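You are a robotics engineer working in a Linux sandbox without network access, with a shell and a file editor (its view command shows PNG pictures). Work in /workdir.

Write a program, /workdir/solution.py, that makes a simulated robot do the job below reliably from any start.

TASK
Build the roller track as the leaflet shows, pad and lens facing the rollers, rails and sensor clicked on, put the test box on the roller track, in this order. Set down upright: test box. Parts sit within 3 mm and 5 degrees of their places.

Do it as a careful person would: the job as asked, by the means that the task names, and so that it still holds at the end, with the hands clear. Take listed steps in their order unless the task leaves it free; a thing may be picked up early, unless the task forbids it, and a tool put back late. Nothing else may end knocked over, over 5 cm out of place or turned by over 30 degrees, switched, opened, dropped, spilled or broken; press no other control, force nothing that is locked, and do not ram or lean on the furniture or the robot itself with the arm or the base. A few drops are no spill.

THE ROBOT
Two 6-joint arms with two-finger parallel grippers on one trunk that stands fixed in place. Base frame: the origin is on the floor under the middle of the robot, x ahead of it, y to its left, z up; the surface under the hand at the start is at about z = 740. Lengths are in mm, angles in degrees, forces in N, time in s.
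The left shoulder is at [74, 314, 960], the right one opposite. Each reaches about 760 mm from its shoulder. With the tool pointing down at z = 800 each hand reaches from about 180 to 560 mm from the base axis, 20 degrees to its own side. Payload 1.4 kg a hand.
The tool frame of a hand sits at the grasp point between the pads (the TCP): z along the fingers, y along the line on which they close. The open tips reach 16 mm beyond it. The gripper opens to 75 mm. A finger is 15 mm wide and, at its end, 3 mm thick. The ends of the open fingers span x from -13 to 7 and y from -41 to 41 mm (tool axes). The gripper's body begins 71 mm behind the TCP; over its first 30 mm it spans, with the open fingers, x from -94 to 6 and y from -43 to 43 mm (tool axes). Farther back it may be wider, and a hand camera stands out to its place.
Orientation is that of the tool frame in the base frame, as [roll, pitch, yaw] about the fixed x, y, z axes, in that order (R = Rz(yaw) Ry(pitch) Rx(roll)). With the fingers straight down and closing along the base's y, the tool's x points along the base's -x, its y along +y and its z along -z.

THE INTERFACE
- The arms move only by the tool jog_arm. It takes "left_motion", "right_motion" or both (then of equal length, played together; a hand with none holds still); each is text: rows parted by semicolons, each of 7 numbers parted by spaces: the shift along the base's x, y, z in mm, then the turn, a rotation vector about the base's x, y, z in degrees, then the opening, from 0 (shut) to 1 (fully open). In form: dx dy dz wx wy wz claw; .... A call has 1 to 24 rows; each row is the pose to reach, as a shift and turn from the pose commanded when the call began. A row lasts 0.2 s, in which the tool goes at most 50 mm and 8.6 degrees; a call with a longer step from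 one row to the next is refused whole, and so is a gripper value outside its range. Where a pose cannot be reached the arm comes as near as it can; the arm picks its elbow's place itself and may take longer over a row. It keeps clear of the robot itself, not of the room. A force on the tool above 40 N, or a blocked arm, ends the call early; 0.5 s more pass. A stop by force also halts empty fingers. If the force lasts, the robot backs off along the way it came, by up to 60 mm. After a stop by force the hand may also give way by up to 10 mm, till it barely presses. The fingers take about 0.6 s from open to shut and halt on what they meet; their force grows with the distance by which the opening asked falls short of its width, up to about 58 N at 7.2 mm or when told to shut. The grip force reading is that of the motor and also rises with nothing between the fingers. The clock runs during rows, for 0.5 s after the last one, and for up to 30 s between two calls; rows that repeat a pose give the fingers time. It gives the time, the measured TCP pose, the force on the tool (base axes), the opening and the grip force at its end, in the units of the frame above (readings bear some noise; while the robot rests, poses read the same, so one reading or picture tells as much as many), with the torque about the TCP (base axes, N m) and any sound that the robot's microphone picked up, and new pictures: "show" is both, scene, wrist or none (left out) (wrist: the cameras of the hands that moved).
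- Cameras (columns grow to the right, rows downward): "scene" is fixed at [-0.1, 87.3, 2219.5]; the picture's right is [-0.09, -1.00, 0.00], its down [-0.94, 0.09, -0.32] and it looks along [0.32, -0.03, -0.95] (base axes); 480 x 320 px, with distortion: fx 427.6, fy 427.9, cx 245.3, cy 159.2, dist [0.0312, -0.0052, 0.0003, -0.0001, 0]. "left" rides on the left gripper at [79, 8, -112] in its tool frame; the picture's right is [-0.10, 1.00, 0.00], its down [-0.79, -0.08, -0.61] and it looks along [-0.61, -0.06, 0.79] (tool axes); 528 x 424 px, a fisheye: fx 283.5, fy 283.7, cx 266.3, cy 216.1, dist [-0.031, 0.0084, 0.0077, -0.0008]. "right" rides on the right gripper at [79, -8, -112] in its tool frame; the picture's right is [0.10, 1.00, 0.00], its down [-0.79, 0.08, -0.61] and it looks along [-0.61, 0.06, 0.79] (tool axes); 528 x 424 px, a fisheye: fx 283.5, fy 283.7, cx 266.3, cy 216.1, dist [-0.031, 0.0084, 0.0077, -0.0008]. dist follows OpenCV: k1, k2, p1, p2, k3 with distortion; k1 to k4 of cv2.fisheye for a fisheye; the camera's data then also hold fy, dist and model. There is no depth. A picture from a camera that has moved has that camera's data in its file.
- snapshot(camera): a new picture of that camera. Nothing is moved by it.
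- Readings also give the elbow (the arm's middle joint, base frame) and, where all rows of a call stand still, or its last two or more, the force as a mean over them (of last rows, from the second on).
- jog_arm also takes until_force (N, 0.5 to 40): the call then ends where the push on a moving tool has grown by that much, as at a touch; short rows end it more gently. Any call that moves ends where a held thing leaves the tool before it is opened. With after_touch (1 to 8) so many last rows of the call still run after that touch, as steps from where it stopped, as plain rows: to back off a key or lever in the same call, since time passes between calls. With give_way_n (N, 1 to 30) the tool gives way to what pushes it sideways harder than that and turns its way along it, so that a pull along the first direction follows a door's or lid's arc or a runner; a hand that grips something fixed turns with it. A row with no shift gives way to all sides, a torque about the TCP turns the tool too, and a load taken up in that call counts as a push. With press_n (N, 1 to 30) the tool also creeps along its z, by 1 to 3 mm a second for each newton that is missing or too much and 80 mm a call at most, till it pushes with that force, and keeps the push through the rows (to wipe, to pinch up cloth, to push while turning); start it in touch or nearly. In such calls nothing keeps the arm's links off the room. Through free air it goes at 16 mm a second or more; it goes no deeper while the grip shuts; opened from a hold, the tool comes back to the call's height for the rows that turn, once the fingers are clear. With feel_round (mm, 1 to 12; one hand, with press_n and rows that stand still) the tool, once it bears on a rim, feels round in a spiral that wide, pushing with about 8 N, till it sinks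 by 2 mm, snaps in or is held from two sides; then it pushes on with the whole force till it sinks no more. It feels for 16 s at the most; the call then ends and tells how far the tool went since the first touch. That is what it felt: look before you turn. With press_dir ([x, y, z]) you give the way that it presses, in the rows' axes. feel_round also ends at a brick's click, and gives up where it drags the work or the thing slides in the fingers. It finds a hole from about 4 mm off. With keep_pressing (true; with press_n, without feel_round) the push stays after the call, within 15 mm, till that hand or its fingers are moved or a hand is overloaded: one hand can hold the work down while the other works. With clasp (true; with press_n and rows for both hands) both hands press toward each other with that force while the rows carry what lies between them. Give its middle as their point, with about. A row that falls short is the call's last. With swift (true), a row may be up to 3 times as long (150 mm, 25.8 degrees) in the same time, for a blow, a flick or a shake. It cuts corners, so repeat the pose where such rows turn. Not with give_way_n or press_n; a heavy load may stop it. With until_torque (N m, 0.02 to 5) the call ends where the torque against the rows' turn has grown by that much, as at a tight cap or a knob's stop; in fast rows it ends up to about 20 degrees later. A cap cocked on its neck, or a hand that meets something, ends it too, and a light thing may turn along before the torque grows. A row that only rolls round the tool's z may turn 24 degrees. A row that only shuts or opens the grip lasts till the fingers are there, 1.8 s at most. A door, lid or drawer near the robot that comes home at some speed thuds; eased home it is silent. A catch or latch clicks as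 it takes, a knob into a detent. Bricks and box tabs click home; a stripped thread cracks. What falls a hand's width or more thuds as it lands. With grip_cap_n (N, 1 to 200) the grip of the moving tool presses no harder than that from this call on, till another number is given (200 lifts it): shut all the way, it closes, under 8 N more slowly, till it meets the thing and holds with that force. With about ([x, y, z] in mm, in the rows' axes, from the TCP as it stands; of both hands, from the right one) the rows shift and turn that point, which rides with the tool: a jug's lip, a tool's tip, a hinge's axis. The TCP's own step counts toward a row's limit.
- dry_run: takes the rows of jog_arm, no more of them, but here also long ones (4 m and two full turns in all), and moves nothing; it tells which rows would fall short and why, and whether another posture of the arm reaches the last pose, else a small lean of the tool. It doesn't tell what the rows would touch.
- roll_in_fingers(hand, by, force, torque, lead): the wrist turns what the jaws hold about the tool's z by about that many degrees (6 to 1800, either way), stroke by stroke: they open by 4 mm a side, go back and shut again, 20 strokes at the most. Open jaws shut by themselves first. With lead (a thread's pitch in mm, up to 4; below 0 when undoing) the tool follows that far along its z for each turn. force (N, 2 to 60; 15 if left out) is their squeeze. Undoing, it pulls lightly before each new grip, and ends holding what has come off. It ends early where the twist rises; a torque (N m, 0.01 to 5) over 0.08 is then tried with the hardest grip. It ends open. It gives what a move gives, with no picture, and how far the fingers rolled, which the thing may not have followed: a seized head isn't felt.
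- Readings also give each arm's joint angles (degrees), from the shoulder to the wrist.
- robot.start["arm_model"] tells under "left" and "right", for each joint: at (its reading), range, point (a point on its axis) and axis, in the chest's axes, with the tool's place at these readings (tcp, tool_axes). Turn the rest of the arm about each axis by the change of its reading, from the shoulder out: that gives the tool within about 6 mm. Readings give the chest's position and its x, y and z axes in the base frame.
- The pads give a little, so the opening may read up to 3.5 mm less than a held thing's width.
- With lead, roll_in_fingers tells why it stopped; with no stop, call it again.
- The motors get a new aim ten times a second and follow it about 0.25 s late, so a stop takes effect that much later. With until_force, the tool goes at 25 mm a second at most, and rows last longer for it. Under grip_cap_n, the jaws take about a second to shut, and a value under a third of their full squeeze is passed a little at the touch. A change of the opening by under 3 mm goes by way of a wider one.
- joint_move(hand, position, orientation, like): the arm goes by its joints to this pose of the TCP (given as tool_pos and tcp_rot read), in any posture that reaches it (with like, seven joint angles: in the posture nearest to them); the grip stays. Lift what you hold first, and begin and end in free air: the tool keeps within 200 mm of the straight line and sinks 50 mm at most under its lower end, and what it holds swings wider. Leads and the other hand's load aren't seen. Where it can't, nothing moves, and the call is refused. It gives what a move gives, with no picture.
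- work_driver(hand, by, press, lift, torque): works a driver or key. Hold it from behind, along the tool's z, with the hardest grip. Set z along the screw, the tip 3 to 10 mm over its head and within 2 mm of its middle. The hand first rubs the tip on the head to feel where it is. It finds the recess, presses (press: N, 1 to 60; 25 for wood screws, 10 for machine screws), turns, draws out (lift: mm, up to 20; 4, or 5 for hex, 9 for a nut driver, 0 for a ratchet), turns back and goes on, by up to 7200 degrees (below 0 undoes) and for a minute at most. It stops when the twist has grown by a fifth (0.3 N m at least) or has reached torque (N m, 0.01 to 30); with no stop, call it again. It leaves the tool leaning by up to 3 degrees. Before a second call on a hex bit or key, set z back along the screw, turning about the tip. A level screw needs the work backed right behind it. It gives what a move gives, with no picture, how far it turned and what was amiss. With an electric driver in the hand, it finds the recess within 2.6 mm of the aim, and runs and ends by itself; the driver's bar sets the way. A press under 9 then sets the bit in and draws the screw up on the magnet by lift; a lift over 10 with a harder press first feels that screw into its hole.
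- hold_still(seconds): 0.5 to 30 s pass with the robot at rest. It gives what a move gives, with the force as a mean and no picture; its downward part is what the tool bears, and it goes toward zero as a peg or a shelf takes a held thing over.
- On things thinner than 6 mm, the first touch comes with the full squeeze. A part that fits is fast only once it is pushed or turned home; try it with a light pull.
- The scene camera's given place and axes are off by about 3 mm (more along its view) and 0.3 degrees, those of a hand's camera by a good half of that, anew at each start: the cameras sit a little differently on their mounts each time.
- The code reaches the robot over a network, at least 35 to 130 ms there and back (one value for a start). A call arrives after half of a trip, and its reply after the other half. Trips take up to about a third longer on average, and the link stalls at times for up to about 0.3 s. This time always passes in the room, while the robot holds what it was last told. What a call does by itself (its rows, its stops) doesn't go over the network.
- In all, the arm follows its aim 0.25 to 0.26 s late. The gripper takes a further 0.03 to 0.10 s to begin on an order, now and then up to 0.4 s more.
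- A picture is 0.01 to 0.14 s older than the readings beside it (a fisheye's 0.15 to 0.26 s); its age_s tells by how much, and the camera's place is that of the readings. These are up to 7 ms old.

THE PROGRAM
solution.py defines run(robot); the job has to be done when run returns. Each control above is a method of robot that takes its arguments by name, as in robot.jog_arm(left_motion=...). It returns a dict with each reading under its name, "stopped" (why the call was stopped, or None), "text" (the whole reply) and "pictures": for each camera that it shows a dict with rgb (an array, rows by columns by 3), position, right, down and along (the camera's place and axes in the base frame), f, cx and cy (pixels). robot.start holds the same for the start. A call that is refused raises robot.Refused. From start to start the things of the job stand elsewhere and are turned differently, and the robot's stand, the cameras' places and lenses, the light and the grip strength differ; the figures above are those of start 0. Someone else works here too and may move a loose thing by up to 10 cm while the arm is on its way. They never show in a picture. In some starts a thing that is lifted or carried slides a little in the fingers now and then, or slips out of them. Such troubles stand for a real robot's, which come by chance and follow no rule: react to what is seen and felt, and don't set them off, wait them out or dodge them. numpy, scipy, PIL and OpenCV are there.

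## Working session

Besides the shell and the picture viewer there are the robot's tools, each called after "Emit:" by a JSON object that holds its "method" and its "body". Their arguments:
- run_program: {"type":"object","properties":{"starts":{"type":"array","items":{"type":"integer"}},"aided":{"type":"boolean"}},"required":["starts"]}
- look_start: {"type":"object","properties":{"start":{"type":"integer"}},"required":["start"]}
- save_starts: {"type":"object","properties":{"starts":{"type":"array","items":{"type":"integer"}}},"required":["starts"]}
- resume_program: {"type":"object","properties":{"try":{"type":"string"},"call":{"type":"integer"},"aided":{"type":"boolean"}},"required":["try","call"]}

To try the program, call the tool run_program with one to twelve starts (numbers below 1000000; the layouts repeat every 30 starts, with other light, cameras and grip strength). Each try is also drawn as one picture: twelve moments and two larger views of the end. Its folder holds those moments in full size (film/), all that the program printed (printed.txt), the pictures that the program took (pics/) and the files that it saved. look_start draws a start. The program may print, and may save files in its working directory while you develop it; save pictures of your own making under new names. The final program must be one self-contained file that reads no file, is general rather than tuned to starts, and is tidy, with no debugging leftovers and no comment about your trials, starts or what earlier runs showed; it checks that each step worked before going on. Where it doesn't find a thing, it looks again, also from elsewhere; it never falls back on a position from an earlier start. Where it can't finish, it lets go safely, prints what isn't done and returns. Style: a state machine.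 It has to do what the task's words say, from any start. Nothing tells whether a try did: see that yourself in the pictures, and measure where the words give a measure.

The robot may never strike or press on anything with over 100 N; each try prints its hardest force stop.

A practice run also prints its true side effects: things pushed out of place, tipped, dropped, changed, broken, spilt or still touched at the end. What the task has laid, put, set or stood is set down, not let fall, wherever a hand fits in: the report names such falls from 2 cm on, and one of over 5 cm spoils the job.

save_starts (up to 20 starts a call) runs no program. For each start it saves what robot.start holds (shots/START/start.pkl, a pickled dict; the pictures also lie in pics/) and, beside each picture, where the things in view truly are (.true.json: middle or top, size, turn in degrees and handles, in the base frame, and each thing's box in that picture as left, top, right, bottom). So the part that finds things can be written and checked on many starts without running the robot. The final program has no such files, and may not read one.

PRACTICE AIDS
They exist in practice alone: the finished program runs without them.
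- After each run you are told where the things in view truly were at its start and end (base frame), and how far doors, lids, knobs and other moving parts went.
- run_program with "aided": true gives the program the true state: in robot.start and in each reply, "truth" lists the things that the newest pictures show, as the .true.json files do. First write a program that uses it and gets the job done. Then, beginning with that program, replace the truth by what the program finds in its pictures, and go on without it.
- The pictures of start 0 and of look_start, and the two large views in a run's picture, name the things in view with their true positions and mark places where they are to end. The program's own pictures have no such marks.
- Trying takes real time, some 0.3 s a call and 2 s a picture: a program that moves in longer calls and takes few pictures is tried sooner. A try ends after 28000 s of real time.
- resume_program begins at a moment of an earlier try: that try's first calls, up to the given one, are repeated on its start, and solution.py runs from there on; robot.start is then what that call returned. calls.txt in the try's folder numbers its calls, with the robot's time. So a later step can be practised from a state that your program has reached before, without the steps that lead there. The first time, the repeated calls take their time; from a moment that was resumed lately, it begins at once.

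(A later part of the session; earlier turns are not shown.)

```bash
cd /workdir/dev; cat src/p2*
```

```text
# ---------------------------------------------------------------------------------------------
# Models. The frame's x runs along the track toward the end stop, its y toward the sensor post.
# A part's origin is its middle; built in, its axes are those of the frame.
# ---------------------------------------------------------------------------------------------

def box_edges(box, skip=()):
    """The edges of a box (x0, x1, y0, y1, z0, z1), less those of the faces in skip, such as 'z0'."""
    limits = np.reshape(box, (3, 2)).astype(float)
    edges = []
    for axis in range(3):
        i, j = (axis + 1) % 3, (axis + 2) % 3
        for m, n in ((0, 0), (0, 1), (1, 0), (1, 1)):
            if f'{"xyz"[i]}{m}' not in skip and f'{"xyz"[j]}{n}' not in skip:
                ends = np.zeros((2, 3))
                ends[:, axis], ends[:, i], ends[:, j] = limits[axis], limits[i, m], limits[j, n]
                edges.append(ends)
    return edges


def centred(x, y, z):
    return -x, x, -y, y, -z, z


class Shape:
    """A body as a camera sees it: boxes and cylinders that hide things, and the edges that show.

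    A cylinder is (axis, middle, radius, half length), a ring is (axis, middle, radius).
    """

    def __init__(self, boxes=(), cylinders=(), lines=(), rings=(), step=2.5):
        self.boxes = np.sort(np.array(boxes, float).reshape(-1, 3, 2), axis=2)
        self.cylinders = [(axis, np.array(middle, float), radius, half) for axis, middle, radius, half in cylinders]
        points, tangents = [np.zeros((0, 3))], [np.zeros((0, 3))]
        for a, b in np.array(lines, float):
            count = max(1, round(norm(b - a) / step))
            points.append(a + np.outer((np.arange(count) + 0.5) / count, b - a))
            tangents.append(np.tile((b - a) / norm(b - a), (count, 1)))
        for axis, middle, radius in rings:
            angle = np.linspace(0, 2 * np.pi, max(12, round(2 * np.pi * radius / step)), endpoint=False)[:, None]
            e1, e2 = np.eye(3)[(axis + 1) % 3], np.eye(3)[(axis + 2) % 3]
            points.append(middle + radius * (np.cos(angle) * e1 + np.sin(angle) * e2))
            tangents.append(np.cos(angle) * e2 - np.sin(angle) * e1)
        self.points, self.tangents = np.vstack(points), np.vstack(tangents)

    @classmethod
    def union(cls, members):
        """One shape from pairs of a shape and its offset."""
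        whole = cls()
        whole.boxes = np.vstack([s.boxes + np.reshape(at, (3, 1)) for s, at in members])
        whole.cylinders = [(a, middle + at, r, h) for s, at in members for a, middle, r, h in s.cylinders]
        whole.points = np.vstack([s.points + at for s, at in members])
        whole.tangents = np.vstack([s.tangents for s, _ in members])
        return whole

    def outline(self, eye):
        """Edge points and their directions, with the cylinders' silhouettes as seen from eye."""
        points, tangents = [self.points], [self.tangents]
        for axis, middle, radius, half in self.cylinders:
            along = np.eye(3)[axis]
            toward = (eye - middle) * (1 - along)
            ratio = min(radius / norm(toward), 0.99)
            toward /= norm(toward)
            count = max(2, round(half / 1.5))
            line = middle + radius * ratio * toward + np.outer((2 * np.arange(count) + 1) / count - 1, half * along)
            side = radius * np.sqrt(1 - ratio ** 2) * np.cross(along, toward)
            points += [line + side, line - side]
            tangents.append(np.tile(along, (2 * count, 1)))
        return np.vstack(points), np.vstack(tangents)

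    def hides(self, eye, points, grow=-0.15):
        """Which of the points lie behind the body."""
        ray = points - eye
        ray[np.abs(ray) < 1e-9] = 1e-9
        end = 1 - 0.3 / norm(ray)
        a = (self.boxes[:, :, 0] - grow - eye) / ray[:, None]
        b = (self.boxes[:, :, 1] + grow - eye) / ray[:, None]
        enter, leave = np.minimum(a, b).max(2), np.maximum(a, b).min(2)
        hidden = ((enter < leave) & (enter < end[:, None]) & (leave > 0)).any(1)
        for axis, middle, radius, half in self.cylinders:
            origin, across = eye - middle, [(axis + 1) % 3, (axis + 2) % 3]
            square, mixed = (ray[:, across] ** 2).sum(1), ray[:, across] @ origin[across]
            root = mixed ** 2 - square * (origin[across] @ origin[across] - (radius + grow) ** 2)
            root = np.sqrt(np.maximum(root, 0))
            a, b = (-half - grow - origin[axis]) / ray[:, axis], (half + grow - origin[axis]) / ray[:, axis]
            enter = np.maximum((-mixed - root) / square, np.minimum(a, b))
            leave = np.minimum((root - mixed) / square, np.maximum(a, b))
            hidden |= (enter < leave) & (enter < end) & (leave > 0)
        return hidden


SLOT_X = (np.arange(7) - 3) * 42.0
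BRAKE_SLOT = 5
PLATE_TOP, ROLLER_TOP, AXLE_HEIGHT, CRADLE_AXLE_HEIGHT = 57.5, 56.0, 43.5, 26.0


def slotted_wall(x0, x1, y0, y1, z0, top, slots, chamfer):
    """Boxes and edges of a wall along x with slots (x, half width, bottom) cut into its top."""
    boxes, start = [], x0
    corners, skipped = [(x0, z0), (x0, top)], []
    for x, half, bottom in slots:
        boxes += [(start, x - half, y0, y1, z0, top - chamfer / 2), (x - half, x + half, y0, y1, z0, bottom)]
        start = x + half
        skipped += [len(corners), len(corners) + 4]
        corners += [(x - half - chamfer, top), (x - half, top - chamfer), (x - half, bottom),
                    (x + half, bottom), (x + half, top - chamfer), (x + half + chamfer, top)]
    boxes.append((start, x1, y0, y1, z0, top - chamfer / 2))
    corners += [(x1, top), (x1, z0)]
    lines = [[(x, y0, z), (x, y1, z)] for x, z in corners]
    for y in (y0, y1):
        lines += [[(a[0], y, a[1]), (b[0], y, b[1])]
                  for i, (a, b) in enumerate(zip(corners, corners[1:])) if i not in skipped]
    return boxes, lines


def frame_shape():
    boxes, lines, cylinders, rings = [], [], [], []
    slots = [(x, 4.4, 39.5) for x in SLOT_X] + [(161, 7.6, 27.5)]
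    for s in (1, -1):
        wall, edges = slotted_wall(-156, 187, 62 * s, 72 * s, 1, PLATE_TOP, slots, 1.5)
        flange = (-156, 187, 72 * s, 86.6 * s, 0, 2.5)
        boxes += wall + [flange]
        lines += edges + box_edges(flange, ['y0', 'z0']) + [[(-156, 62 * s, 1), (187, 62 * s, 1)]]
        cylinders += [(2, (x, 67 * s, 64.2), 2.9, 6.7) for x in (-105, 105)]
        rings += [(2, (x, 67 * s, 70.9), 2.9) for x in (-105, 105)]
    for box, skip in (((-150.8, -135.6, -62, 62, 1, 16.7), ['y0', 'y1']), ((127.2, 142.4, -62, 62, 1, 16.7), ['y0', 'y1']),
                      ((49.4, 76.7, 87.3, 112.5, 0, 57.2), ['z0']), ((59.3, 66.7, 96.3, 103.7, 57.2, 68.2), [])):
        boxes.append(box)
        lines += box_edges(box, skip)
    return Shape(boxes, cylinders, lines, rings)


def cradle_shape():
    base = (-145, 145, -78, 78, 0, 7)
    boxes, lines = [base], box_edges(base)
    for s in (1, -1):
        wall, edges = slotted_wall(-145, 145, 62 * s, 72 * s, 7, 29, [(x, 4.5, 22) for x in SLOT_X], 0.01)
        boxes, lines = boxes + wall, lines + [e for e in edges if e[0][2] > 28.995 or e[1][2] > 28.995]
    return Shape(boxes, lines=lines, step=3)


def roller_shape():
    ends = (1, -1)
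    return Shape(cylinders=[(1, (0, 0, 0), 12.5, 55.6)] + [(1, (0, 65.7 * s, 0), 4, 5.7) for s in ends], step=2,
                 rings=[(1, (0, y * s, 0), r) for s in ends for y, r in ((58.1, 11.3), (60, 9.35), (60, 4), (70.8, 3.5))])


def block_shape(half, extra=None, rings=(), step=2.5):
    boxes = [centred(*half)] + ([extra] if extra else [])
    return Shape(boxes, lines=[edge for box in boxes for edge in box_edges(box)], rings=rings, step=step)


def skin_of(half):
    """Points on the faces of a block, a little way in from its edges."""
    inner = [np.linspace(2.5 - h, h - 2.5, int(h / 4) + 2) for h in half]
    return np.vstack([grid(*inner[:axis], [-half[axis], half[axis]], *inner[axis + 1:]) for axis in range(3)])


@dataclass(eq=False)
class Kind:
    """What is known beforehand about one sort of part.

    length is its longest axis, stride a twist of which each part changes its looks about equally, turns are the
    poses in which it is the same, lies its poses on the table: upright, and then fallen.
    """
    name: str
    colour: str
    half: tuple                 # half its size
    shape: Shape
    grips: list                 # (closing axis, grip point, width, cost)
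    entry: float                # how far it sinks into its seat
    feet: list                  # where it meets its seat
    wiggle: tuple               # how far it is rubbed about to find its seat: along x, along y, round z
    aim: tuple                  # how near to its seat it has to be steered, along x and y
    play: tuple = (0, 0)        # whether its seat leaves it free along x and y
    click: bool = False
    front: bool = False         # whether it matters which way it faces
    marks: tuple = ()           # (colour, points) of what tells its front from its back, or its top from its foot
    round: bool = False
    gap: float = 10.0           # the room on each side between it and the open fingers
    squeeze: float = 200.0
    eye: tuple = None           # a point that the hand camera should see while it is held
    falls: tuple = ()           # the turns by which it can topple

    def __post_init__(self):
        self.half = np.array(self.half, float)
        self.length = np.eye(3)[self.half.argmax()]
        self.stride = np.r_[12, 12, 12, np.minimum(800 / np.sqrt(self.half @ self.half - self.half ** 2), 25)]
        self.turns = [turn(z=angle) for angle in ([0] if self.front else [0, 180])]
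        self.lies = [raised(np.eye(4), self.half[2])] + [
            raised(turn(*fall), -carry(turn(*fall), self.shape.points)[:, 2].min()) for fall in self.falls]
        if self.round:
            self.solids = [((0, 0, 0), (0, 49, 0), 12.5), ((0, 0, 0), (0, 68, 0), 4)]
            self.skin = np.vstack([carry(turn(y=angle), grid([0], span(50, 10), [12.5])) for angle in range(0, 360, 30)])
            self.normals = self.skin * (1, 0, 1) / 12.5
        else:
            self.solids, self.skin = [((0, 0, 0), self.half, 0)], skin_of(self.half)
            self.normals = np.trunc(self.skin / self.half)

    def nearest_side(self, T):
        return max(self.lies[1:], key=lambda lie: lie[2, :3] @ T[2, :3])

    def nearest_lie(self, T):
        return max(self.lies, key=lambda lie: lie[2, :3] @ T[2, :3])


def roller_kind(name, colour):
    return Kind(name, colour, (12.5, 72, 12.5), roller_shape(), round=True, gap=5.5,
                grips=[(0, (0, y, z), 25, abs(y) / 10 + (z - 3) / 2) for y in (0, -22, 22) for z in (3, 9)],
                entry=25, feet=[(0, -67, 0), (0, 67, 0)], wiggle=(2.5, 1, 0.8), aim=(2.5, 1.4))


ROLLER = roller_kind('track roller', 'grey')
BRAKE = roller_kind('brake roller', 'blue')
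RAIL = Kind('guide rail', 'blue', (142.5, 7, 13),
            block_shape((142.3, 7, 13), rings=[(2, (x, 0, z), 3.85) for x in (-105, 105) for z in (-13, 13)] * 2, step=2),
            grips=[(1, (x, 0, 8), 14, (x / 28) ** 2) for x in span(120, 15)], eye=(105, 0, 13),
            entry=13.5, feet=[(-105, 0, -13), (105, 0, -13)], wiggle=(3, 5, 0.7), aim=(2, 2.5), click=True,
            falls=((90, 0, 0), (-90, 0, 0)))
STOP = Kind('end stop', 'yellow', (7, 76, 31), block_shape((6.8, 75.5, 31), (-10.8, -6.8, -44, 44, -1, 25)),
            grips=[(0, (-2, y, 21), 18, abs(y) / 10) for y in (0, -25, 25)] + [(0, (0, y, 21), 14, 25) for y in (-64, 64)],
            entry=30, feet=[(0, -67, -31), (0, 67, -31)], wiggle=(3, 0, 1), aim=(2.5, 1.5), play=(0, 1),
            front=True, marks=[('dark', grid([-9.5], span(36, 9), [8, 14, 20]))], falls=((0, 90, 0), (0, -83, 0)))
SENSOR = Kind('photo sensor', 'orange', (11, 9, 25), block_shape((10.6, 8.7, 24.8), (-7.7, 7.7, -9.5, -8.7, 6.5, 22.2), [(2, (0, 3, 25.6), 1.8)], 1.2),
              grips=[(axis, (0, 0, z), width, 4 * axis + (z - 9) / 2) for axis, width in ((0, 22), (1, 18)) for z in (9, 18)],
              entry=11, feet=[(0, 0, -25)], wiggle=(3.5, 3.5, 2), aim=(0.9, 0.9), click=True,
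              front=True, marks=[('green', grid(span(0.7, 0.7), 3 + span(0.7, 0.7), [26]))],
              falls=((90, 0, 0), (-90, 0, 0), (0, 90, 0), (0, -90, 0)))
BOX = Kind('test box', 'brown', (65, 27.5, 35), block_shape((64.6, 27.2, 35), step=3), squeeze=30,
           grips=[(1, (x, 0, 19), 55, abs(x) / 3) for x in (0, -20, 20)],
           entry=6, feet=[(0, 0, -35)], wiggle=(0, 0, 0), aim=(1.5, 1.5), play=(1, 1),
           marks=[('ink', grid(span(36, 3), [y], [5, 7, 9, 11])) for y in (-27.5, 27.5)], falls=((90, 0, 0), (-90, 0, 0)))
STOCK = {ROLLER: 6, BRAKE: 1, RAIL: 2, STOP: 1, BOX: 1, SENSOR: 1}
FRAME, CRADLE = frame_shape(), cradle_shape()

FRAME_SOLIDS = ([((15.5, y, 29), (171.5, 5, 28.7), 0) for y in (-67, 67)]
                + [((x, y, 58), (0, 0, 10.5), 3) for x in (-105, 105) for y in (-67, 67)]
                + [((x, 0, 8), (8, 62, 8.5), 0) for x in (-143, 135)]
                + [((63, 100, 29), (14, 12.5, 28.5), 0), ((63, 100, 63), (4, 4, 5.5), 0)])
CRADLE_SOLIDS = [((0, 0, 3.5), (145, 78, 3.5), 0)] + [((0, y, 14.5), (145, 5, 14.5), 0) for y in (-67, 67)]


def leaflet_steps():
    """The leaflet's order of work: each step is a kind of part and its seats in the frame."""
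    return [(ROLLER, [pose((x, 0, AXLE_HEIGHT)) for x in np.delete(SLOT_X, BRAKE_SLOT)]),
            (BRAKE, [pose((SLOT_X[BRAKE_SLOT], 0, AXLE_HEIGHT))]),
            (RAIL, [pose((0, y, 71)) for y in (67, -67)]),
            (STOP, [pose((161, 0, 59))]),
            (SENSOR, [pose((63, 100, 83))]),
            (BOX, [pose((0, 0, 91))])]


# The gripper, in tool axes. A finger's section is (z, thickness, x of its back edge).
FINGER = np.array([(16, 3.0, -6), (14, 3.1, -6.1), (8, 4.15, -13.2), (0, 5.6, -21.1), (-10, 7.3, -29.1),
                   (-22, 12.1, -39.1), (-34, 17.1, -49.1), (-46, 22.1, -62), (-58, 24.5, -88)])
FINGER_FRONT, FULL_OPENING = 6.5, 75.0
SHUT_TIPS = pose((0, 0, 18))
GAZE = np.array([-0.21, 0, 0.978])      # the hand camera's line of sight that is clear of the fingers
CAMERA_PLACE = np.array([79, 0, -112])
MOUNT = {'left': pose((79, 7.8, -111.7), rot((-28.46, -31.37, 91.74))),
         'right': pose((79, -7.8, -111.7), rot((-30.58, -27.71, 81.06)))}


def finger_shape(opening):
    """The edges of the fingers that stand out against the table."""
    lines = []
    for s in (1, -1):
        outer = [(6, s * (opening / 2 + thick), z) for z, thick, _ in FINGER[1:-1]]
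        back = [(x, s * (opening / 2 + 0.04 * (16 - z)), z) for z, _, x in FINGER[1:-2]]
        tip = [(3, s * (opening / 2 + 0.5), 21.3), (3, s * (opening / 2 + 2), 21.3)]
        lines += [*zip(outer, outer[1:]), *zip(back, back[1:])] + 4 * [tip]
    return Shape(lines=lines, step=1.5)


@lru_cache(None)
def gripper_balls(opening):
    """Balls (x, y, z, radius) that fill the gripper."""
    balls = []
    for z in (14.5, 11, 7, 2, -4, -11, -19, -28, -38, -48):
        thick, back = (np.interp(-z, -FINGER[:, 0], FINGER[:, i]) for i in (1, 2))
        y = opening / 2 + 0.04 * (16 - z) + thick / 2
        for x in np.linspace(back + thick / 2, FINGER_FRONT - thick / 2, 4 if z > 5 or z < -30 else 5):
            balls += [(x, y, z, thick / 2), (x, -y, z, thick / 2)]
    balls += [(x, y, -72, 17) for x in (-79, -56, -32, -9) for y in (-35, 0, 35)]
    balls += [(-44, 0, z, 33) for z in (-100, -130, -166)]
    balls += [(x, 0, -120, 15) for x in (5, 30, 55)] + [(85, 0, -120, 25)]
    return np.array(balls)


def arm_balls(hand, u):
    """Balls that fill the wrist and the forearm, for a stack of postures."""
    pitch, lean = np.radians(u[:, 3]), np.radians(joints_of(hand, u)[:, 1])
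    end, elbow = np.array(forearm_end(u)), np.array([20 + UPPER_ARM * np.sin(lean), UPPER_ARM * np.cos(lean)])
    motor = np.array([u[:, 1] + 65 * np.cos(pitch), u[:, 2] - 65 * np.sin(pitch)])
    middles = [motor] + [end + (elbow - end) * part for part in (0, 0.25, 0.5, 0.75, 1)]
    return np.stack([in_arm_plane(hand, u, *m) for m in middles], 1), np.array([36, 45, 45, 45, 45, 45])
```

```bash
cd /workdir/dev; cat src/p3* src/p4*
```

```text
# ---------------------------------------------------------------------------------------------
# Edge fitting. M is always the pose of a shape in the camera's axes.
# ---------------------------------------------------------------------------------------------

def sample(image, uv):
    uv = np.asarray(uv, np.float32)
    return cv2.remap(image, uv[..., 0], uv[..., 1], cv2.INTER_LINEAR, borderMode=cv2.BORDER_REPLICATE)


class View:
    """A picture, its camera, a mask of the pixels that the robot does not cover, and how the table's grey shows."""

    def __init__(self, picture, grey=None):
        self.rgb = np.ascontiguousarray(picture['rgb'])
        self.smooth = cv2.GaussianBlur(self.rgb.astype(np.float32), (0, 0), 0.6)
        self.focal = np.array([picture['f'], picture.get('fy', picture['f'])])
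        self.centre = np.array([picture['cx'], picture['cy']])
        self.bend, self.fisheye = np.asarray(picture['dist'], float), picture.get('model') == 'fisheye'
        U, _, Vt = np.linalg.svd(np.array([picture['right'], picture['down'], picture['along']], float).T)
        self.T = pose(picture['position'], U @ Vt)
        self.colours, self.free = {}, np.ones(self.rgb.shape[:2], np.uint8)
        if self.fisheye:
            rows, columns = np.indices(self.free.shape)
            self.free[np.hypot(columns - self.centre[0], rows - self.centre[1]) > 1.02 * self.focal[0]] = 0
        self.grey = self.table_grey() if grey is None else grey

    def table_grey(self):
        uv = self.pixels(grid(range(200, 700, 10), span(500, 10), [TABLE]))
        table = sample(self.smooth, uv[self.sees(uv)][None])[0]
        return np.median(table[table.sum(1) >= np.percentile(table.sum(1), 35)], 0)

    def project(self, P):
        k = self.bend
        if self.fisheye:
            radius = np.maximum(np.hypot(P[..., 0], P[..., 1]), 1e-9)
            angle = np.minimum(np.arctan2(radius, P[..., 2]), 1.5)
            s = angle * angle
            scale = angle * (1 + s * (k[0] + s * (k[1] + s * (k[2] + s * k[3])))) / radius
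            return P[..., :2] * scale[..., None] * self.focal + self.centre
        q = P[..., :2] / np.maximum(P[..., 2:], 1.0)
        s = np.minimum((q * q).sum(-1, keepdims=True), 2.0)
        skew = 2 * q * (q @ k[[3, 2]])[..., None] + s * k[[3, 2]]
        return (q * (1 + s * (k[0] + s * (k[1] + s * k[4]))) + skew) * self.focal + self.centre

    def pixels(self, points):
        """Where points of the base frame show."""
        return self.project(carry(inv(self.T), points))

    def looks_down_on(self, T):
        way = self.T[:3, 3] - T[:3, 3]
        return way[2] > 0.75 * norm(way)

    def sees(self, uv):
        height, width = self.free.shape
        u, v = np.rint(uv[..., 0]).astype(int), np.rint(uv[..., 1]).astype(int)
        inside = (u > 2) & (v > 2) & (u < width - 3) & (v < height - 3)
        return inside & (self.free[np.clip(v, 0, height - 1), np.clip(u, 0, width - 1)] > 0)

    def cover(self, P, margin):
        """Takes the convex outline of points in camera axes out of the free pixels."""
        hull = cv2.convexHull(np.rint(np.clip(self.project(P), -2000, 2000)).astype(np.int32))
        cv2.fillConvexPoly(self.free, hull, 0)
        cv2.polylines(self.free, [hull], True, 0, 2 * margin + 1)

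    def without(self, blocks):
        """A copy of the view with blocks (pose, low corner, high corner) covered."""
        view = copy.copy(self)
        view.free = self.free.copy()
        for T, low, high in blocks:
            corners = grid(*(np.linspace(a, b, 4) for a, b in zip(low, high)))
            view.cover(carry(inv(self.T) @ T, corners), 1)
        return view

    def cover_gripper(self, mount, opening):
        to_camera = inv(mount)
        for side in (1, -1):
            sections = []
            for z, thick, back in FINGER:
                inner = opening / 2 + 0.04 * (16 - z)
                sections.append([(FINGER_FRONT, side * inner, z), (FINGER_FRONT, side * (inner + thick), z),
                                 (back, side * inner, z), (back, side * (inner + 3), z)])
            sections.append([(x, y, -66) for x, y, _ in sections[-1]])
            for pair in zip(sections, sections[1:]):
                self.cover(carry(to_camera, np.vstack(pair)), 2)
        for y in span(42, 14):
            self.cover(carry(to_camera, grid([-94, 6], [y - 7, y + 7], [-62, -90, -140])), 4)


def visible_edges(view, shape, M, others=()):
    """The shape's edge points that show, their pixels and the edges' normals there."""
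    eye = inv(M)[:3, 3]
    points, tangents = shape.outline(eye)
    P = carry(M, points)
    uv = view.project(P)
    step = view.project(P + 0.2 * tangents @ M[:3, :3].T) - uv
    keep = np.flatnonzero(view.sees(uv) & (norm(step) * norm(P) > 0.06 * view.focal[0]))
    keep = keep[~shape.hides(eye, points[keep])]
    for other, M_other in others:
        back = inv(M_other)
        keep = keep[~other.hides(back[:3, 3], carry(back, P[keep]), 1.0)]
    return points[keep], uv[keep], step[keep][:, ::-1] * [-1, 1] / norm(step[keep])[:, None]


def edges_near(view, uv, normal, reach):
    """Offsets and strengths of the picture's four strongest edges along each normal."""
    offsets = np.arange(-reach - 2, reach + 3.0)
    line = uv[:, None] + offsets[:, None] * normal[:, None]
    aside = 1.2 * normal[:, None, ::-1] * [1, -1]
    profile = sum(sample(view.smooth, line + k * aside) for k in (-1, 0, 1)) / 3
    slope = np.sqrt(((profile[:, 2:] - profile[:, :-2]) ** 2).mean(2)) / 2
    a, b, c = slope[:, :-2], slope[:, 1:-1], slope[:, 2:]
    peaks = np.where((b >= a) & (b > c) & view.sees(line[:, 2:-2]), b, 0)
    places = offsets[2:-2] + 0.5 * (a - c) / np.minimum(a - 2 * b + c, -1e-6)
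    best = np.argsort(-peaks, axis=1)[:, :4]
    return np.take_along_axis(places, best, 1), np.take_along_axis(peaks, best, 1)


def soft_match(offsets, strengths, sigma):
    weights = np.clip((strengths - 1.5) / 5, 0, 1) * np.exp(-0.5 * np.minimum((offsets / sigma) ** 2, 60))
    total = weights.sum(1)
    return (weights * offsets).sum(1) / np.maximum(total, 1e-9), total / (total + 0.15)


def edge_maps(view, blur):
    """Edge strength in eight directions."""
    gx, gy = cv2.Sobel(view.smooth, -1, 1, 0, scale=1 / 8), cv2.Sobel(view.smooth, -1, 0, 1, scale=1 / 8)
    xx, yy, xy = (gx * gx).mean(2), (gy * gy).mean(2), (gx * gy).mean(2)
    strength, angle = np.clip((np.sqrt(xx + yy) - 1.5) / 6, 0, 1) * view.free, np.arctan2(2 * xy, xx - yy)
    return np.stack([cv2.GaussianBlur((strength * np.cos(angle - k * np.pi / 4)).astype(np.float32), (0, 0), blur)
                     for k in range(8)])


def direction_index(normal):
    return np.rint(np.arctan2(normal[..., 1], normal[..., 0]) * 8 / np.pi).astype(int) % 8


def search(view, shape, M, about, moves, others=(), count=3):
    """The best few poses among M moved by each twist in moves, taken in the axes of the pose about."""
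    points, uv, normal = visible_edges(view, shape, M, others)
    if len(points) < 8:
        return []
    every = slice(None, None, len(points) // 300 + 1)
    points, uv, direction = points[every], uv[every], direction_index(normal[every])
    maps = edge_maps(view, 1.5)
    flow = (view.project(carry(about @ twist(0.1 * np.eye(6)) @ inv(about) @ M, points)) - uv) * 10
    u, v = (np.clip(uv[:, i] + 0.5 + moves @ flow[:, :, i], 0, maps.shape[2 - i] - 1).astype(np.int32) for i in (0, 1))
    score = maps[direction, v, u].mean(1)
    found = []
    for _ in range(count):
        best = score.argmax()
        found.append(about @ twist(moves[best]) @ inv(about) @ M)
        score[np.hypot(u[:, ::8] - u[best, ::8], v[:, ::8] - v[best, ::8]).mean(1) < 4] = -1
    return found


class Fit:
    """A shape's fitted pose M, the share of its edge points that found an edge, and their number."""

    def __init__(self, M, share=0.0, count=0):
        self.M, self.share, self.count = M, share, count

    def good(self, share=0.5, count=25):
        return self.share >= share and self.share * self.count >= count


def refine(view, shape, M, expected, about, spread, others=(), sigmas=(3, 2, 1.4, 1, 0.7, 0.7)):
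    """Pulls M onto the picture's edges. It may leave expected by spread, in the axes of about."""
    stiffness = np.diag(4 / np.asarray(spread, float) ** 2)
    fit = Fit(M)
    for sigma in sigmas:
        points, uv, normal = visible_edges(view, shape, M, others)
        if len(points) < 8:
            return Fit(M)
        offsets, strengths = edges_near(view, uv, normal, int(2.5 * sigma + 1.5))
        nudged = view.project(carry(about @ twist(0.01 * np.eye(6)) @ inv(about) @ M, points))
        J = ((nudged - uv) * normal).sum(-1).T / 0.01
        away, step = untwist(inv(about) @ M @ inv(expected) @ about), np.zeros(6)
        for _ in range(4):
            residual, weight = soft_match(offsets - (J @ step)[:, None], strengths, sigma)
            A = J.T * weight / (sigma + 0.5) ** 2
            step += np.linalg.solve(A @ J + stiffness, A @ residual - stiffness @ (away + step))
        M = about @ twist(step) @ inv(about) @ M
        fit = Fit(M, weight.mean(), len(weight))
    return fit


def best_fit(view, shape, starts, expected, about, spread, others=(), trust=0.0):
    """The best of the fits from several starts. To beat the first, another has to be better by trust."""
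    fits = [refine(view, shape, M, expected, about, spread, others) for M in starts]
    most = max(fit.count for fit in fits)
    return max(fits, key=lambda fit: (fit.share + trust * (fit is fits[0])) * min(fit.count, 0.8 * most))


# ---------------------------------------------------------------------------------------------
# The arms
# ---------------------------------------------------------------------------------------------

JOINT_STIFFNESS = np.array([80, 80, 80, 10, 10, 10]) * 1000 * (np.pi / 180) ** 2   # N mm per degree, per degree
JOINT_FRICTION = np.array([0.17, 0.38, 0.22, 0.25, 0.22, 0.2])     # by so much a joint stops short of its aim
USUAL_BEND = np.array([0, 0.5, 1.0, 1.0, 0, 0])                    # by so much it truly lies beyond its reading


class Sightings:
    """Learns from camera fixes how the true tool pose differs from its reading (a Gaussian process)."""

    def __init__(self, hand):
        self.hand, self.places, self.errors, self.weights = hand, [], [], []

    def place(self, T):
        q = joints_of(self.hand, posture_of(self.hand, T))
        map_error = np.eye(6)
        map_error[:3, 3:] = np.cross(np.eye(3), T[:3, 3] - (450, 0, TABLE)).T * np.pi / 180
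        return q, joint_jacobian(self.hand, q), map_error * [6, 6, 2, 0.1, 0.1, 0.5]

    @staticmethod
    def covariance(a, b):
        apart = ((a[0] - b[0]) ** 2).sum() / 2
        return (a[1] @ b[1].T * (1.0 + 0.25 * np.exp(-apart / 45 ** 2)) + a[2] @ b[2].T
                + np.diag([0.5] * 3 + [0.02] * 3) * np.exp(-apart / 12 ** 2))

    def error(self, read):
        here = self.place(read)
        return here[1] @ USUAL_BEND + sum(self.covariance(here, p) @ w for p, w in zip(self.places, self.weights))

    def add(self, read, true):
        """The newest fix holds exactly; it replaces those that were made close by."""
        here = self.place(read)
        kept = [i for i, p in enumerate(self.places) if norm(p[0] - here[0]) > 12][-20:]
        self.places = [self.places[i] for i in kept] + [here]
        self.errors = [self.errors[i] for i in kept] + [difference(read, true) - here[1] @ USUAL_BEND]
        K = np.block([[self.covariance(a, b) for b in self.places] for a in self.places])
        noise = np.r_[([2.0] * 3 + [0.1] * 3) * len(kept), [1e-6] * 6]
        self.weights = np.linalg.solve(K + np.diag(noise), np.concatenate(self.errors)).reshape(-1, 6)


def eased(count):
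    """Fractions of a way that start and end gently."""
    speed = np.minimum(np.minimum(np.arange(count), np.arange(count)[::-1]) + 0.6, 2)
    return np.cumsum(speed) / speed.sum()


def cut_up(start, aims):
    """The aims, with more poses in between wherever a step is too long for one row."""
    rows = []
    for a, b in zip([start, *aims], aims):
        way = difference(a, b)
        count = int(max(norm(way[:3]) / 49, norm(way[3:]) / 8.5)) + 1
        rows += list(displaced(a, np.outer(np.arange(1, count + 1) / count, way)))
    return np.array(rows)


class Arm:
    """read is the pose that the motors report, aim the one last commanded, true() the best guess."""

    def __init__(self, robot, hand, sightings):
        self.robot, self.hand, self.mount = robot, hand, MOUNT[hand]
        self.sightings, self.calibrated, self.clicked, self.sag = sightings, False, False, np.zeros(6)
        self.grey = View(robot.start['pictures'][hand]).grey
        self.note(robot.start)
        self.aim, self.claw, self.parked = self.read, min(self.opening / FULL_OPENING, 1), False

    def note(self, reply):
        angles = reply[f'{self.hand}_tcp_rot']
        self.read = pose(reply[f'{self.hand}_tool_pos'], Rotation.from_euler('xyz', angles, degrees=True).as_matrix())
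        self.opening = reply[f'{self.hand}_grip_width']
        return self.listen(reply)

    def listen(self, reply):
        """A part snaps as it clicks on, and pops as it comes off again."""
        for line in reply['text'].split('\n'):
            if line.startswith('heard') and ('snap' in line or 'pop' in line):
                self.clicked = line.rfind('snap') > line.rfind('pop')
        return reply

    def true(self):
        return displaced(self.read, self.sightings.error(self.read))

    def ray(self):
        return self.true()[:3, :3] @ GAZE

    def reading_for(self, T):
        read = T
        for _ in range(3):
            read = displaced(T, -self.sightings.error(read))
        return read

    def rows(self, aims):
        return '; '.join(' '.join(f'{value:.3f}' for value in (*row, self.claw)) for row in difference(self.aim, aims))

    def aim_here(self, reply):
        """Makes the present reading the commanded pose, unless a stop has done so already."""
        self.aim = self.read
        if 'the commanded pose is now the measured one' not in reply['text']:
            self.note(self.robot.joint_move(hand=self.hand, position=list(reply[f'{self.hand}_tool_pos']),
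                                            orientation=list(reply[f'{self.hand}_tcp_rot']),
                                            like=list(reply[f'{self.hand}_joint angles'])))

    def play(self, aims, **options):
        """Commands the poses one after the other."""
        aims = cut_up(self.aim, aims)
        for first in range(0, len(aims), 24):
            part = aims[first:first + 24]
            reply = self.note(self.robot.jog_arm(**{f'{self.hand}_motion': self.rows(part)}, **options))
            self.aim, self.parked = part[-1], False
            if reply['stopped'] or 'short by' in reply['text']:
                self.aim_here(reply)
                if reply['stopped'] or not close(self.read, aims[-1], 15, 5):
                    raise Trouble(f'the {self.hand} arm stopped: {reply["stopped"] or "out of reach"}')

    def aim_at(self, aim, step=25.0, **options):
        way = difference(self.aim, aim)
        count = int(max(norm(way[:3]) / step, norm(way[3:]) / 5) + 0.7) + 1
        self.play(displaced(self.aim, eased(count)[:, None] * way), **options)

    def joints(self, T):
        return joints_of(self.hand, posture_of(self.hand, T))

    def aim_for(self, T, friction=1.0):
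        """The aim at which the tool comes to rest at a true pose."""
        goal = self.joints(self.reading_for(T))
        beyond = friction * JOINT_FRICTION * np.tanh((goal - self.joints(self.read)) / 0.3)
        return tool_at(self.hand, within_limits(goal + self.sag + beyond))

    def move(self, T, step=25.0):
        """A straight move through free air to a true pose; what is left over teaches how the arm sags."""
        self.aim_at(self.aim_for(T), step)
        left_over = self.joints(self.reading_for(T)) - self.joints(self.read)
        if np.abs(left_over).max() < 2:
            self.sag = np.clip(self.sag + 0.2 * np.clip(left_over, -1, 1), -0.8, 0.8)

    def follow(self, way, pace=1.0):
        """Plays way(fractions), a path of aims, in as few rows as the pace allows."""
        for count in range(2, 200):
            aims = np.concatenate([self.aim[None], way(eased(count))])
            steps = difference(aims[:-1], aims[1:])
            if norm(steps[:, :3]).max() < 48 * pace and norm(steps[:, 3:]).max() < 8.4 * pace:
                break
        self.play(aims[1:])

    def loaded(self, aim, force):
        """The aim at which the soft joints add a push straight down."""
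        q = self.joints(aim)
        return tool_at(self.hand, within_limits(q - force * joint_jacobian(self.hand, q)[2] / JOINT_STIFFNESS))

    def set_opening(self, opening, **options):
        self.claw = float(np.clip(opening / FULL_OPENING, 0, 1))
        self.play(self.aim[None], **options)

    def reaches(self, T):
        """Whether the controller would let the tool go straight to a true pose."""
        return 'short' not in self.robot.dry_run(**{f'{self.hand}_motion': self.rows(self.aim_for(T)[None])})['text']

    def calibrate(self, view):
        """Finds from the fingers' edges how the camera sits on its mount."""
        shape, M = finger_shape(self.opening), inv(self.mount)
        starts = search(view, shape, M, np.eye(4), grid(span(4, 1), span(4, 1), span(3, 1.5), [0], [0], [0]))
        fit = best_fit(view, shape, starts, M, np.eye(4), (1.2, 1.2, 1.0, 0.12, 0.12, 0.12))
        if fit.good(0.6):
            self.mount, self.calibrated = inv(fit.M), True

    def come_to_rest(self):
        for _ in range(4):
            before = self.read
            self.note(self.robot.hold_still(seconds=0.5))
            if close(before, self.read, 0.8, 0.2):
                break

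    def look(self):
        self.come_to_rest()
        view = View(self.listen(self.robot.snapshot(camera=self.hand))['pictures'][self.hand], self.grey)
        if not self.calibrated:
            self.calibrate(view)
        view.cover_gripper(self.mount, self.opening)
        view.T = self.true() @ self.mount
        return view

    def anchor(self, view, T):
        """Takes T as the true pose of the camera in this view."""
        view.T = T
        self.sightings.add(self.read, T @ inv(self.mount))
```

```bash
cd /workdir/dev; sed -n 1,300p src/p5*
```

```text
# ---------------------------------------------------------------------------------------------
# The map and the planner
# ---------------------------------------------------------------------------------------------

TABLE_SOLIDS = [((400, 0, TABLE - 200), (900, 1200, 200), 0)]
ROBOT_SOLIDS = [((40, 0, 835), (109, 423, 20), 0), ((-20, 0, 900), (121, 141, 400), 0)]    # less the map's error
LEAFLET_SOLIDS = [((0, 160, -40), (212, 162, 41), 0)]
LOOK_HEIGHT = 75.0


class Thing:
    """A part at pose T. seat is its pose in the frame once it is built in.

    sure tells whether it is known how it faces; fallen, that it may have come to rest anyhow near T.
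    """

    def __init__(self, kind, T, seat=None):
        self.kind, self.T, self.seat = kind, T, seat
        self.sure, self.fallen, self.misses = not kind.front, False, 0

    def doubt(self):
        if self.kind.falls:
            self.sure, self.fallen = False, True


class Obstacles:
    """Rounded boxes, each with the distance that one would like to keep from it."""

    def __init__(self, members):
        solids = [(T @ pose(middle), half, radius, wish) for T, group, wish in members for middle, half, radius in group]
        back, self.half, self.radius, self.wish = (np.array(column) for column in zip(*solids))
        self.back = inv(back)

    def distances(self, points, radii, only=slice(None)):
        """For points (... x n x 3) with radii: the least distance from each solid."""
        back = self.back[only]
        local = (points @ back[:, :3, :3].reshape(-1, 3).T).reshape(points.shape[:-1] + (-1, 3)) + back[:, :3, 3]
        out = np.abs(local) - self.half[only]
        gap = np.sqrt((np.maximum(out, 0) ** 2).sum(-1)) + np.minimum(out.max(-1), 0)
        return (gap - np.reshape(radii, (-1, 1))).min(-2) - self.radius[only]

    def cost(self, points, radii):
        """For each set of balls: infinite if they touch, else rising as they come closer than wished."""
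        flock = points.reshape(-1, 3)
        middle = (flock.min(0) + flock.max(0)) / 2
        near = self.distances(middle[None], norm(flock - middle).max() + 60) < 0
        gaps = self.distances(points, radii, near)
        lack = np.maximum(1 - gaps / self.wish[near], 0)
        return np.where(gaps.min(-1) < 0.8, np.inf, 40 * (lack ** 2).sum(-1))


def part_balls(kind):
    """Balls that roughly fill a part."""
    radius = min(kind.half.min(), 14)
    middles = grid(*(np.linspace(radius - h, h - radius, int((h - radius) / 10 + 0.99) + 1) for h in kind.half))
    return np.c_[middles, np.full(len(middles), radius + 2)]


def robot_balls(hand, tools, balls):
    """The balls that ride on the tool and those of the arm, for a stack of tool poses."""
    middles, radii = arm_balls(hand, posture_of(hand, tools))
    return np.concatenate([carry(tools, balls[:, :3]), middles], 1), np.r_[balls[:, 3], radii]


def arm_solids(hand, tool, opening):
    middles, radii = robot_balls(hand, tool[None], gripper_balls(round(opening)))
    return [(middle, (0, 0, 0), radius) for middle, radius in zip(middles[0], radii)]


class Site:
    """Where everything stands, how each arm errs, and the tool poses at which a hand has had trouble.

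    waiting holds the solids of an arm that stands still while the other works close by.
    dropped are the kinds of part that have slipped out, and may no longer be upright.
    """

    def __init__(self):
        self.frame = self.cradle = self.leaflet = None
        self.sightings = {hand: Sightings(hand) for hand in SIDE}
        self.things, self.waiting, self.dropped, self.shunned = [], [], set(), {hand: [] for hand in SIDE}

    def obstacles(self, without=None, wary=0):
        members = [(np.eye(4), TABLE_SOLIDS, 3), (np.eye(4), ROBOT_SOLIDS, 50), (self.leaflet, LEAFLET_SOLIDS, 35),
                   (self.frame, FRAME_SOLIDS, 6), (self.cradle, CRADLE_SOLIDS, 5), (np.eye(4), self.waiting, 30)]
        members += [(thing.T, thing.kind.solids, 5 if thing.kind.round or thing.seat is not None else 18)
                    for thing in self.things if thing is not without]
        return Obstacles([(T, solids, wish + wary) for T, solids, wish in members if T is not None])

    def work_area(self):
        """The middle and the reach of the table's top around the frame."""
        return self.frame[:2, 3] + (50, 0), np.array([290, 620])

    def bears(self, points):
        """Whether all the points (... x n x 3) are well within the table's edges."""
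        middle, reach = self.work_area()
        return (np.abs(points[..., :2] - middle) < reach - 15).all((-1, -2))

    def missing(self):
        return [kind for kind, count in STOCK.items() for _ in range(count - sum(t.kind is kind for t in self.things))]

    def slots(self, holder):
        height = AXLE_HEIGHT if holder is self.frame else CRADLE_AXLE_HEIGHT
        return [holder @ pose((x, 0, height)) for x in SLOT_X]

    def taken(self, T):
        return any(norm(thing.T[:3, 3] - T[:3, 3]) < 12 for thing in self.things)

    def rests_in(self, holder, thing):
        return thing.kind.round and holder is not None and any(norm(thing.T[:3, 3] - T[:3, 3]) < 8 for T in self.slots(holder))

    def model(self, holder, without=None):
        """The shape of the frame or the cradle with what is in it, and the things that it includes."""
        inside = [thing for thing in self.things if thing is not without
                  and (self.rests_in(holder, thing) or holder is self.frame and thing.seat is not None)]
        members = [(thing.kind.shape, carry(inv(holder), thing.T[:3, 3])) for thing in inside]
        return Shape.union([(FRAME if holder is self.frame else CRADLE, np.zeros(3))] + members), inside

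    def over_frame(self, thing, margin=0):
        x, y, _ = carry(inv(self.frame), thing.T[:3, 3])
        return abs(x - 15) < 185 + margin and abs(y - 12) < 103 + margin

    def on_table(self, thing):
        return not thing.kind.round and thing.T[2, 3] < TABLE + thing.kind.half[2] + 15

    def built_up_to(self, kind):
        """A copy of the map as it will be when the turn of a kind of part comes."""
        site, steps = copy.copy(self), leaflet_steps()
        earlier = dict(steps[:[step[0] for step in steps].index(kind)])
        site.things = ([thing for thing in self.things if thing.kind not in earlier]
                       + [Thing(sort, self.frame @ seat, seat) for sort, seats in earlier.items() for seat in seats])
        return site

    def in_the_way(self, thing):
        """Whether a loose part reaches in between the frame's plates."""
        x, y, _ = carry(inv(self.frame) @ thing.T, thing.kind.skin).T
        return thing.seat is None and not self.rests_in(self.frame, thing) and ((x > -145) & (x < 174) & (np.abs(y) < 66)).any()

    def filled(self, seat):
        return any(thing.seat is not None and np.allclose(thing.seat, seat) for thing in self.things)

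    def open_step(self):
        """The first step that is not done: its kind of part and its empty seats."""
        for kind, seats in leaflet_steps():
            empty = [seat for seat in seats if not self.filled(seat)]
            if empty:
                return kind, empty
        return None, []

    def spots(self, thing):
        """Poses at which a part can be put by, each with a cost for the lack of room there."""
        if thing.kind.round:
            return [(T, 0) for holder in (self.frame, self.cradle) for T in self.slots(holder) if not self.taken(T)]
        balls, obstacles = part_balls(thing.kind), self.obstacles(without=thing)
        middle, spots = self.work_area()[0], []
        for yaw in range(0, 360 // len(thing.kind.turns), 30):
            T = np.array([flat(x, y, yaw, TABLE + thing.kind.half[2]) for x, y in middle + grid(range(-250, 101, 50), span(450, 50))])
            room = obstacles.distances(carry(T, balls[:, :3]), balls[:, 3], slice(1, None)).min(1)
            x, y, _ = carry(inv(self.frame), T[:, :3, 3]).T
            good = self.bears(carry(T, balls[:, :3])) & (room > 22) & ((np.abs(x) > 190) | (np.abs(y) > 90))
            spots += [(spot, max(0, 60 - r) / 5) for spot, r in zip(T[good], room[good])]
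        return spots


def blindness(kind, grasp):
    """The cost of a grasp in which the hand camera looks at the part end on, or has the fingers before its eye."""
    if kind.eye is None:
        return 0
    x, _, z = carry(inv(grasp), [kind.eye, np.multiply(kind.eye, (-1, -1, 1))]).T
    clear = ((x > 22) & (x < 79 + 0.02 * (z + 112)) & (z > -70)).any()
    return 12 * (not clear) + max(0, kind.half[2] + 40 - carry(grasp, CAMERA_PLACE)[2])


def grasps_of(kind, grips, leans):
    """Tool poses in the part's axes, with the width between the fingers and a cost for each."""
    tools, widths, costs = [], [], []
    itself, thin = Obstacles([(np.eye(4), kind.solids, 1)]), np.eye(3)[kind.half[:2].argmin()]
    for axis, point, width, cost in grips:
        closing, body = np.eye(3)[axis], gripper_balls(opening_for(kind, width))
        body, ahead = body[body[:, 2] < -45], (0, 0, -1) if axis < 2 else -np.sign(point) * thin
        for y in (closing, -closing):
            for lean in leans:
                z = rot(lean * closing) @ ahead
                G = pose(point, np.c_[np.cross(y, z), y, z])
                crowding = 0.5 * max(0, 14 - itself.distances(carry(G, body[:, :3]), body[:, 3]).min()) ** 2
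                if crowding < 50:
                    tools.append(G)
                    widths.append(width)
                    costs.append(cost + crowding + (blindness(kind, G) if axis < 2 else 0))
    return np.array(tools), np.array(widths), np.array(costs)


def opening_for(kind, width):
    return min(width + 2 * kind.gap, FULL_OPENING)


def lying_grips(kind):
    """Grips on a part that lies on its side: the sensor is taken by its sides, the others by top and bottom."""
    axes, depth = np.eye(3), np.maximum(19 - kind.half, kind.half - 14)
    if kind is SENSOR:
        return [(1 - up, side * depth[up] * axes[up] + (0, 0, 12), 2 * kind.half[1 - up], 0) for up in (0, 1) for side in (1, -1)]
    up = kind.half[:2].argmin()
    return [(2, side * depth[up] * axes[up] + along * axes[1 - up], 2 * kind.half[2], (along / 28) ** 2)
            for side in (1, -1) for along in span(kind.half.max() - 15, 50)]


GRASPS = {kind: grasps_of(kind, kind.grips, span(75, 3.75 if kind is SENSOR else 7.5)) for kind in STOCK}
LYING_GRASPS = {kind: grasps_of(kind, lying_grips(kind), span(135 if kind is SENSOR else 60, 7.5)) for kind in STOCK if kind.falls}


def grasps_at(kind, T):
    """The grasps that suit a part that is upright, lies on its side or is upside down."""
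    tools, widths, costs = GRASPS[kind]
    return LYING_GRASPS[kind] if abs(T[2, 2]) < 0.7 else (turn(x=180 * (T[2, 2] < 0)) @ tools, widths, costs)


def slants_of(kind):
    """A loose part tips and turns into fingers that close askew: the (tilt, twist, cost) that it allows."""
    tilts, twists = [0] if kind.round else span(44 if kind is RAIL else 22, 11), span(28, 14) if kind is SENSOR else [0]
    return [(tilt, twist, np.hypot(tilt, 0.7 * twist) ** 1.5 / 3.7) for tilt in tilts for twist in twists]


def cants_of(kind):
    """A rail can be started on its pins a little canted, and pressed home afterwards."""
    return [(0, 0, 0)] + [(tilt, 0, 40 + tilt ** 2) for tilt in span(16, 4) if tilt and kind is RAIL]


def backed(T, distance):
    """A tool pose drawn back the way that open fingers leave a part: upward, square to their closing line."""
    y = T[..., :3, 1]
    way = (0, 0, 1) - y * y[..., 2:]
    return pose(T[..., :3, 3] + distance * way / np.maximum(norm(way), 1e-6)[..., None], T[..., :3, :3])


def strain(hand, tools):
    """The cost of working near the ends of the joints, at these tool poses and above them."""
    u = posture_of(hand, tools)
    room = np.minimum(joint_room(hand, u), joint_room(hand, u + [0, 0, 0.7 * LOOK_HEIGHT, 0, 0, 0]) + 4)
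    return np.where(room < -2.5, np.inf, np.maximum(25 - room, 0) ** 2 / 40 + 12 * np.maximum(4 - room, 0))


class Stance:
    """All the ways in which one hand can hold a part at one pose, with their costs.

    Reach is reckoned for all at once; the room for the gripper and the arm's error only when a grasp is asked about.
    """

    def __init__(self, site, hand, thing, T, obstacles, slants=((0, 0, 0),), grasps=None):
        self.hand, self.kind, self.T, self.obstacles, self.sightings = hand, thing.kind, T, obstacles, site.sightings[hand]
        self.grasps = grasps or GRASPS[thing.kind]
        rolls = [turn(y=angle) for angle in (span(40, 8) if thing.kind.round else [0])]
        square = (T @ np.array([a @ b for a in thing.kind.turns for b in rolls])[:, None] @ self.grasps[0]).reshape(-1, 4, 4)
        hinge, up = np.cross(square[:, :3, 1], (0, 0, 1)), np.tile((0, 0, 1), (len(square), 1))
        tools = np.concatenate([displaced(square, np.c_[abs(tilt) / 6 * up, tilt * hinge + twist * up]) for tilt, twist, _ in slants])
        lean = np.degrees(np.arccos(np.clip(-tools[:, 2, 2], -1, 1)))
        cost = strain(hand, tools) + (lean / 13) ** 2 + np.repeat([slant[2] for slant in slants], len(square))
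        cost[np.abs(tools[:, 2, 1]) > 0.8] = np.inf
        self.tools, self.cost = tools.reshape(-1, len(self.grasps[0]), 4, 4), cost.reshape(-1, len(self.grasps[0]))
        for failed in site.shunned[hand]:
            turned = 3 - (self.tools[..., :3, :3] * failed[:3, :3]).sum((-1, -2))
            self.cost += 40 * np.exp(-(norm(self.tools[..., :3, 3] - failed[:3, 3]) / 30) ** 2 - turned / 0.06)
        self.checked = np.zeros(self.cost.shape, bool)

    def tool(self, g):
        return self.tools[self.cost[:, g].argmin(), g]

    def screened(self, tool):
        """Whether something stands between the hand camera and the top of the part."""
        line = np.linspace(raised(self.T, self.kind.half[2])[:3, 3], carry(tool, CAMERA_PLACE), 20)
        return self.obstacles.distances(line[1:], 0).min() < 1

    def firm(self, g):
        """Whether the cheapest way with grasp g was checked for room; if not, it is now."""
        t = self.cost[:, g].argmin()
        if self.checked[t, g]:
            return True
        balls = gripper_balls(opening_for(self.kind, self.grasps[1][g]))
        way = np.array([backed(self.tools[t, g], distance) for distance in (0, 15, 40)])
        self.cost[t, g] += self.obstacles.cost(*robot_balls(self.hand, way, balls)).max()
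        if self.cost[t, g] < np.inf:
            planned, read = strain(self.hand, np.array([way[0], displaced(way[0], -self.sightings.error(way[0]))]))
            self.cost[t, g] += max(0, min(read, 150) - planned) + 25 * self.screened(way[2])
        self.checked[t, g] = True
        return False


def facing_like(kind, T, like):
    """Of the poses that a part looks the same in, the one that is turned least from another."""
    return max((T @ flip for flip in kind.turns), key=lambda option: option[:3, 0] @ like[:3, 0])


class Move:
    """One pick and place. It ends in a seat, or at a place from which the next move goes on."""

    def __init__(self, thing, start, end, seat):
        self.thing, self.hand, self.start, self.end, self.seat = thing, start.hand, start, end, seat
        self.grasp = self.width = self.opening = self.pick = self.place = self.rest = None

    def in_the_air(self):
```

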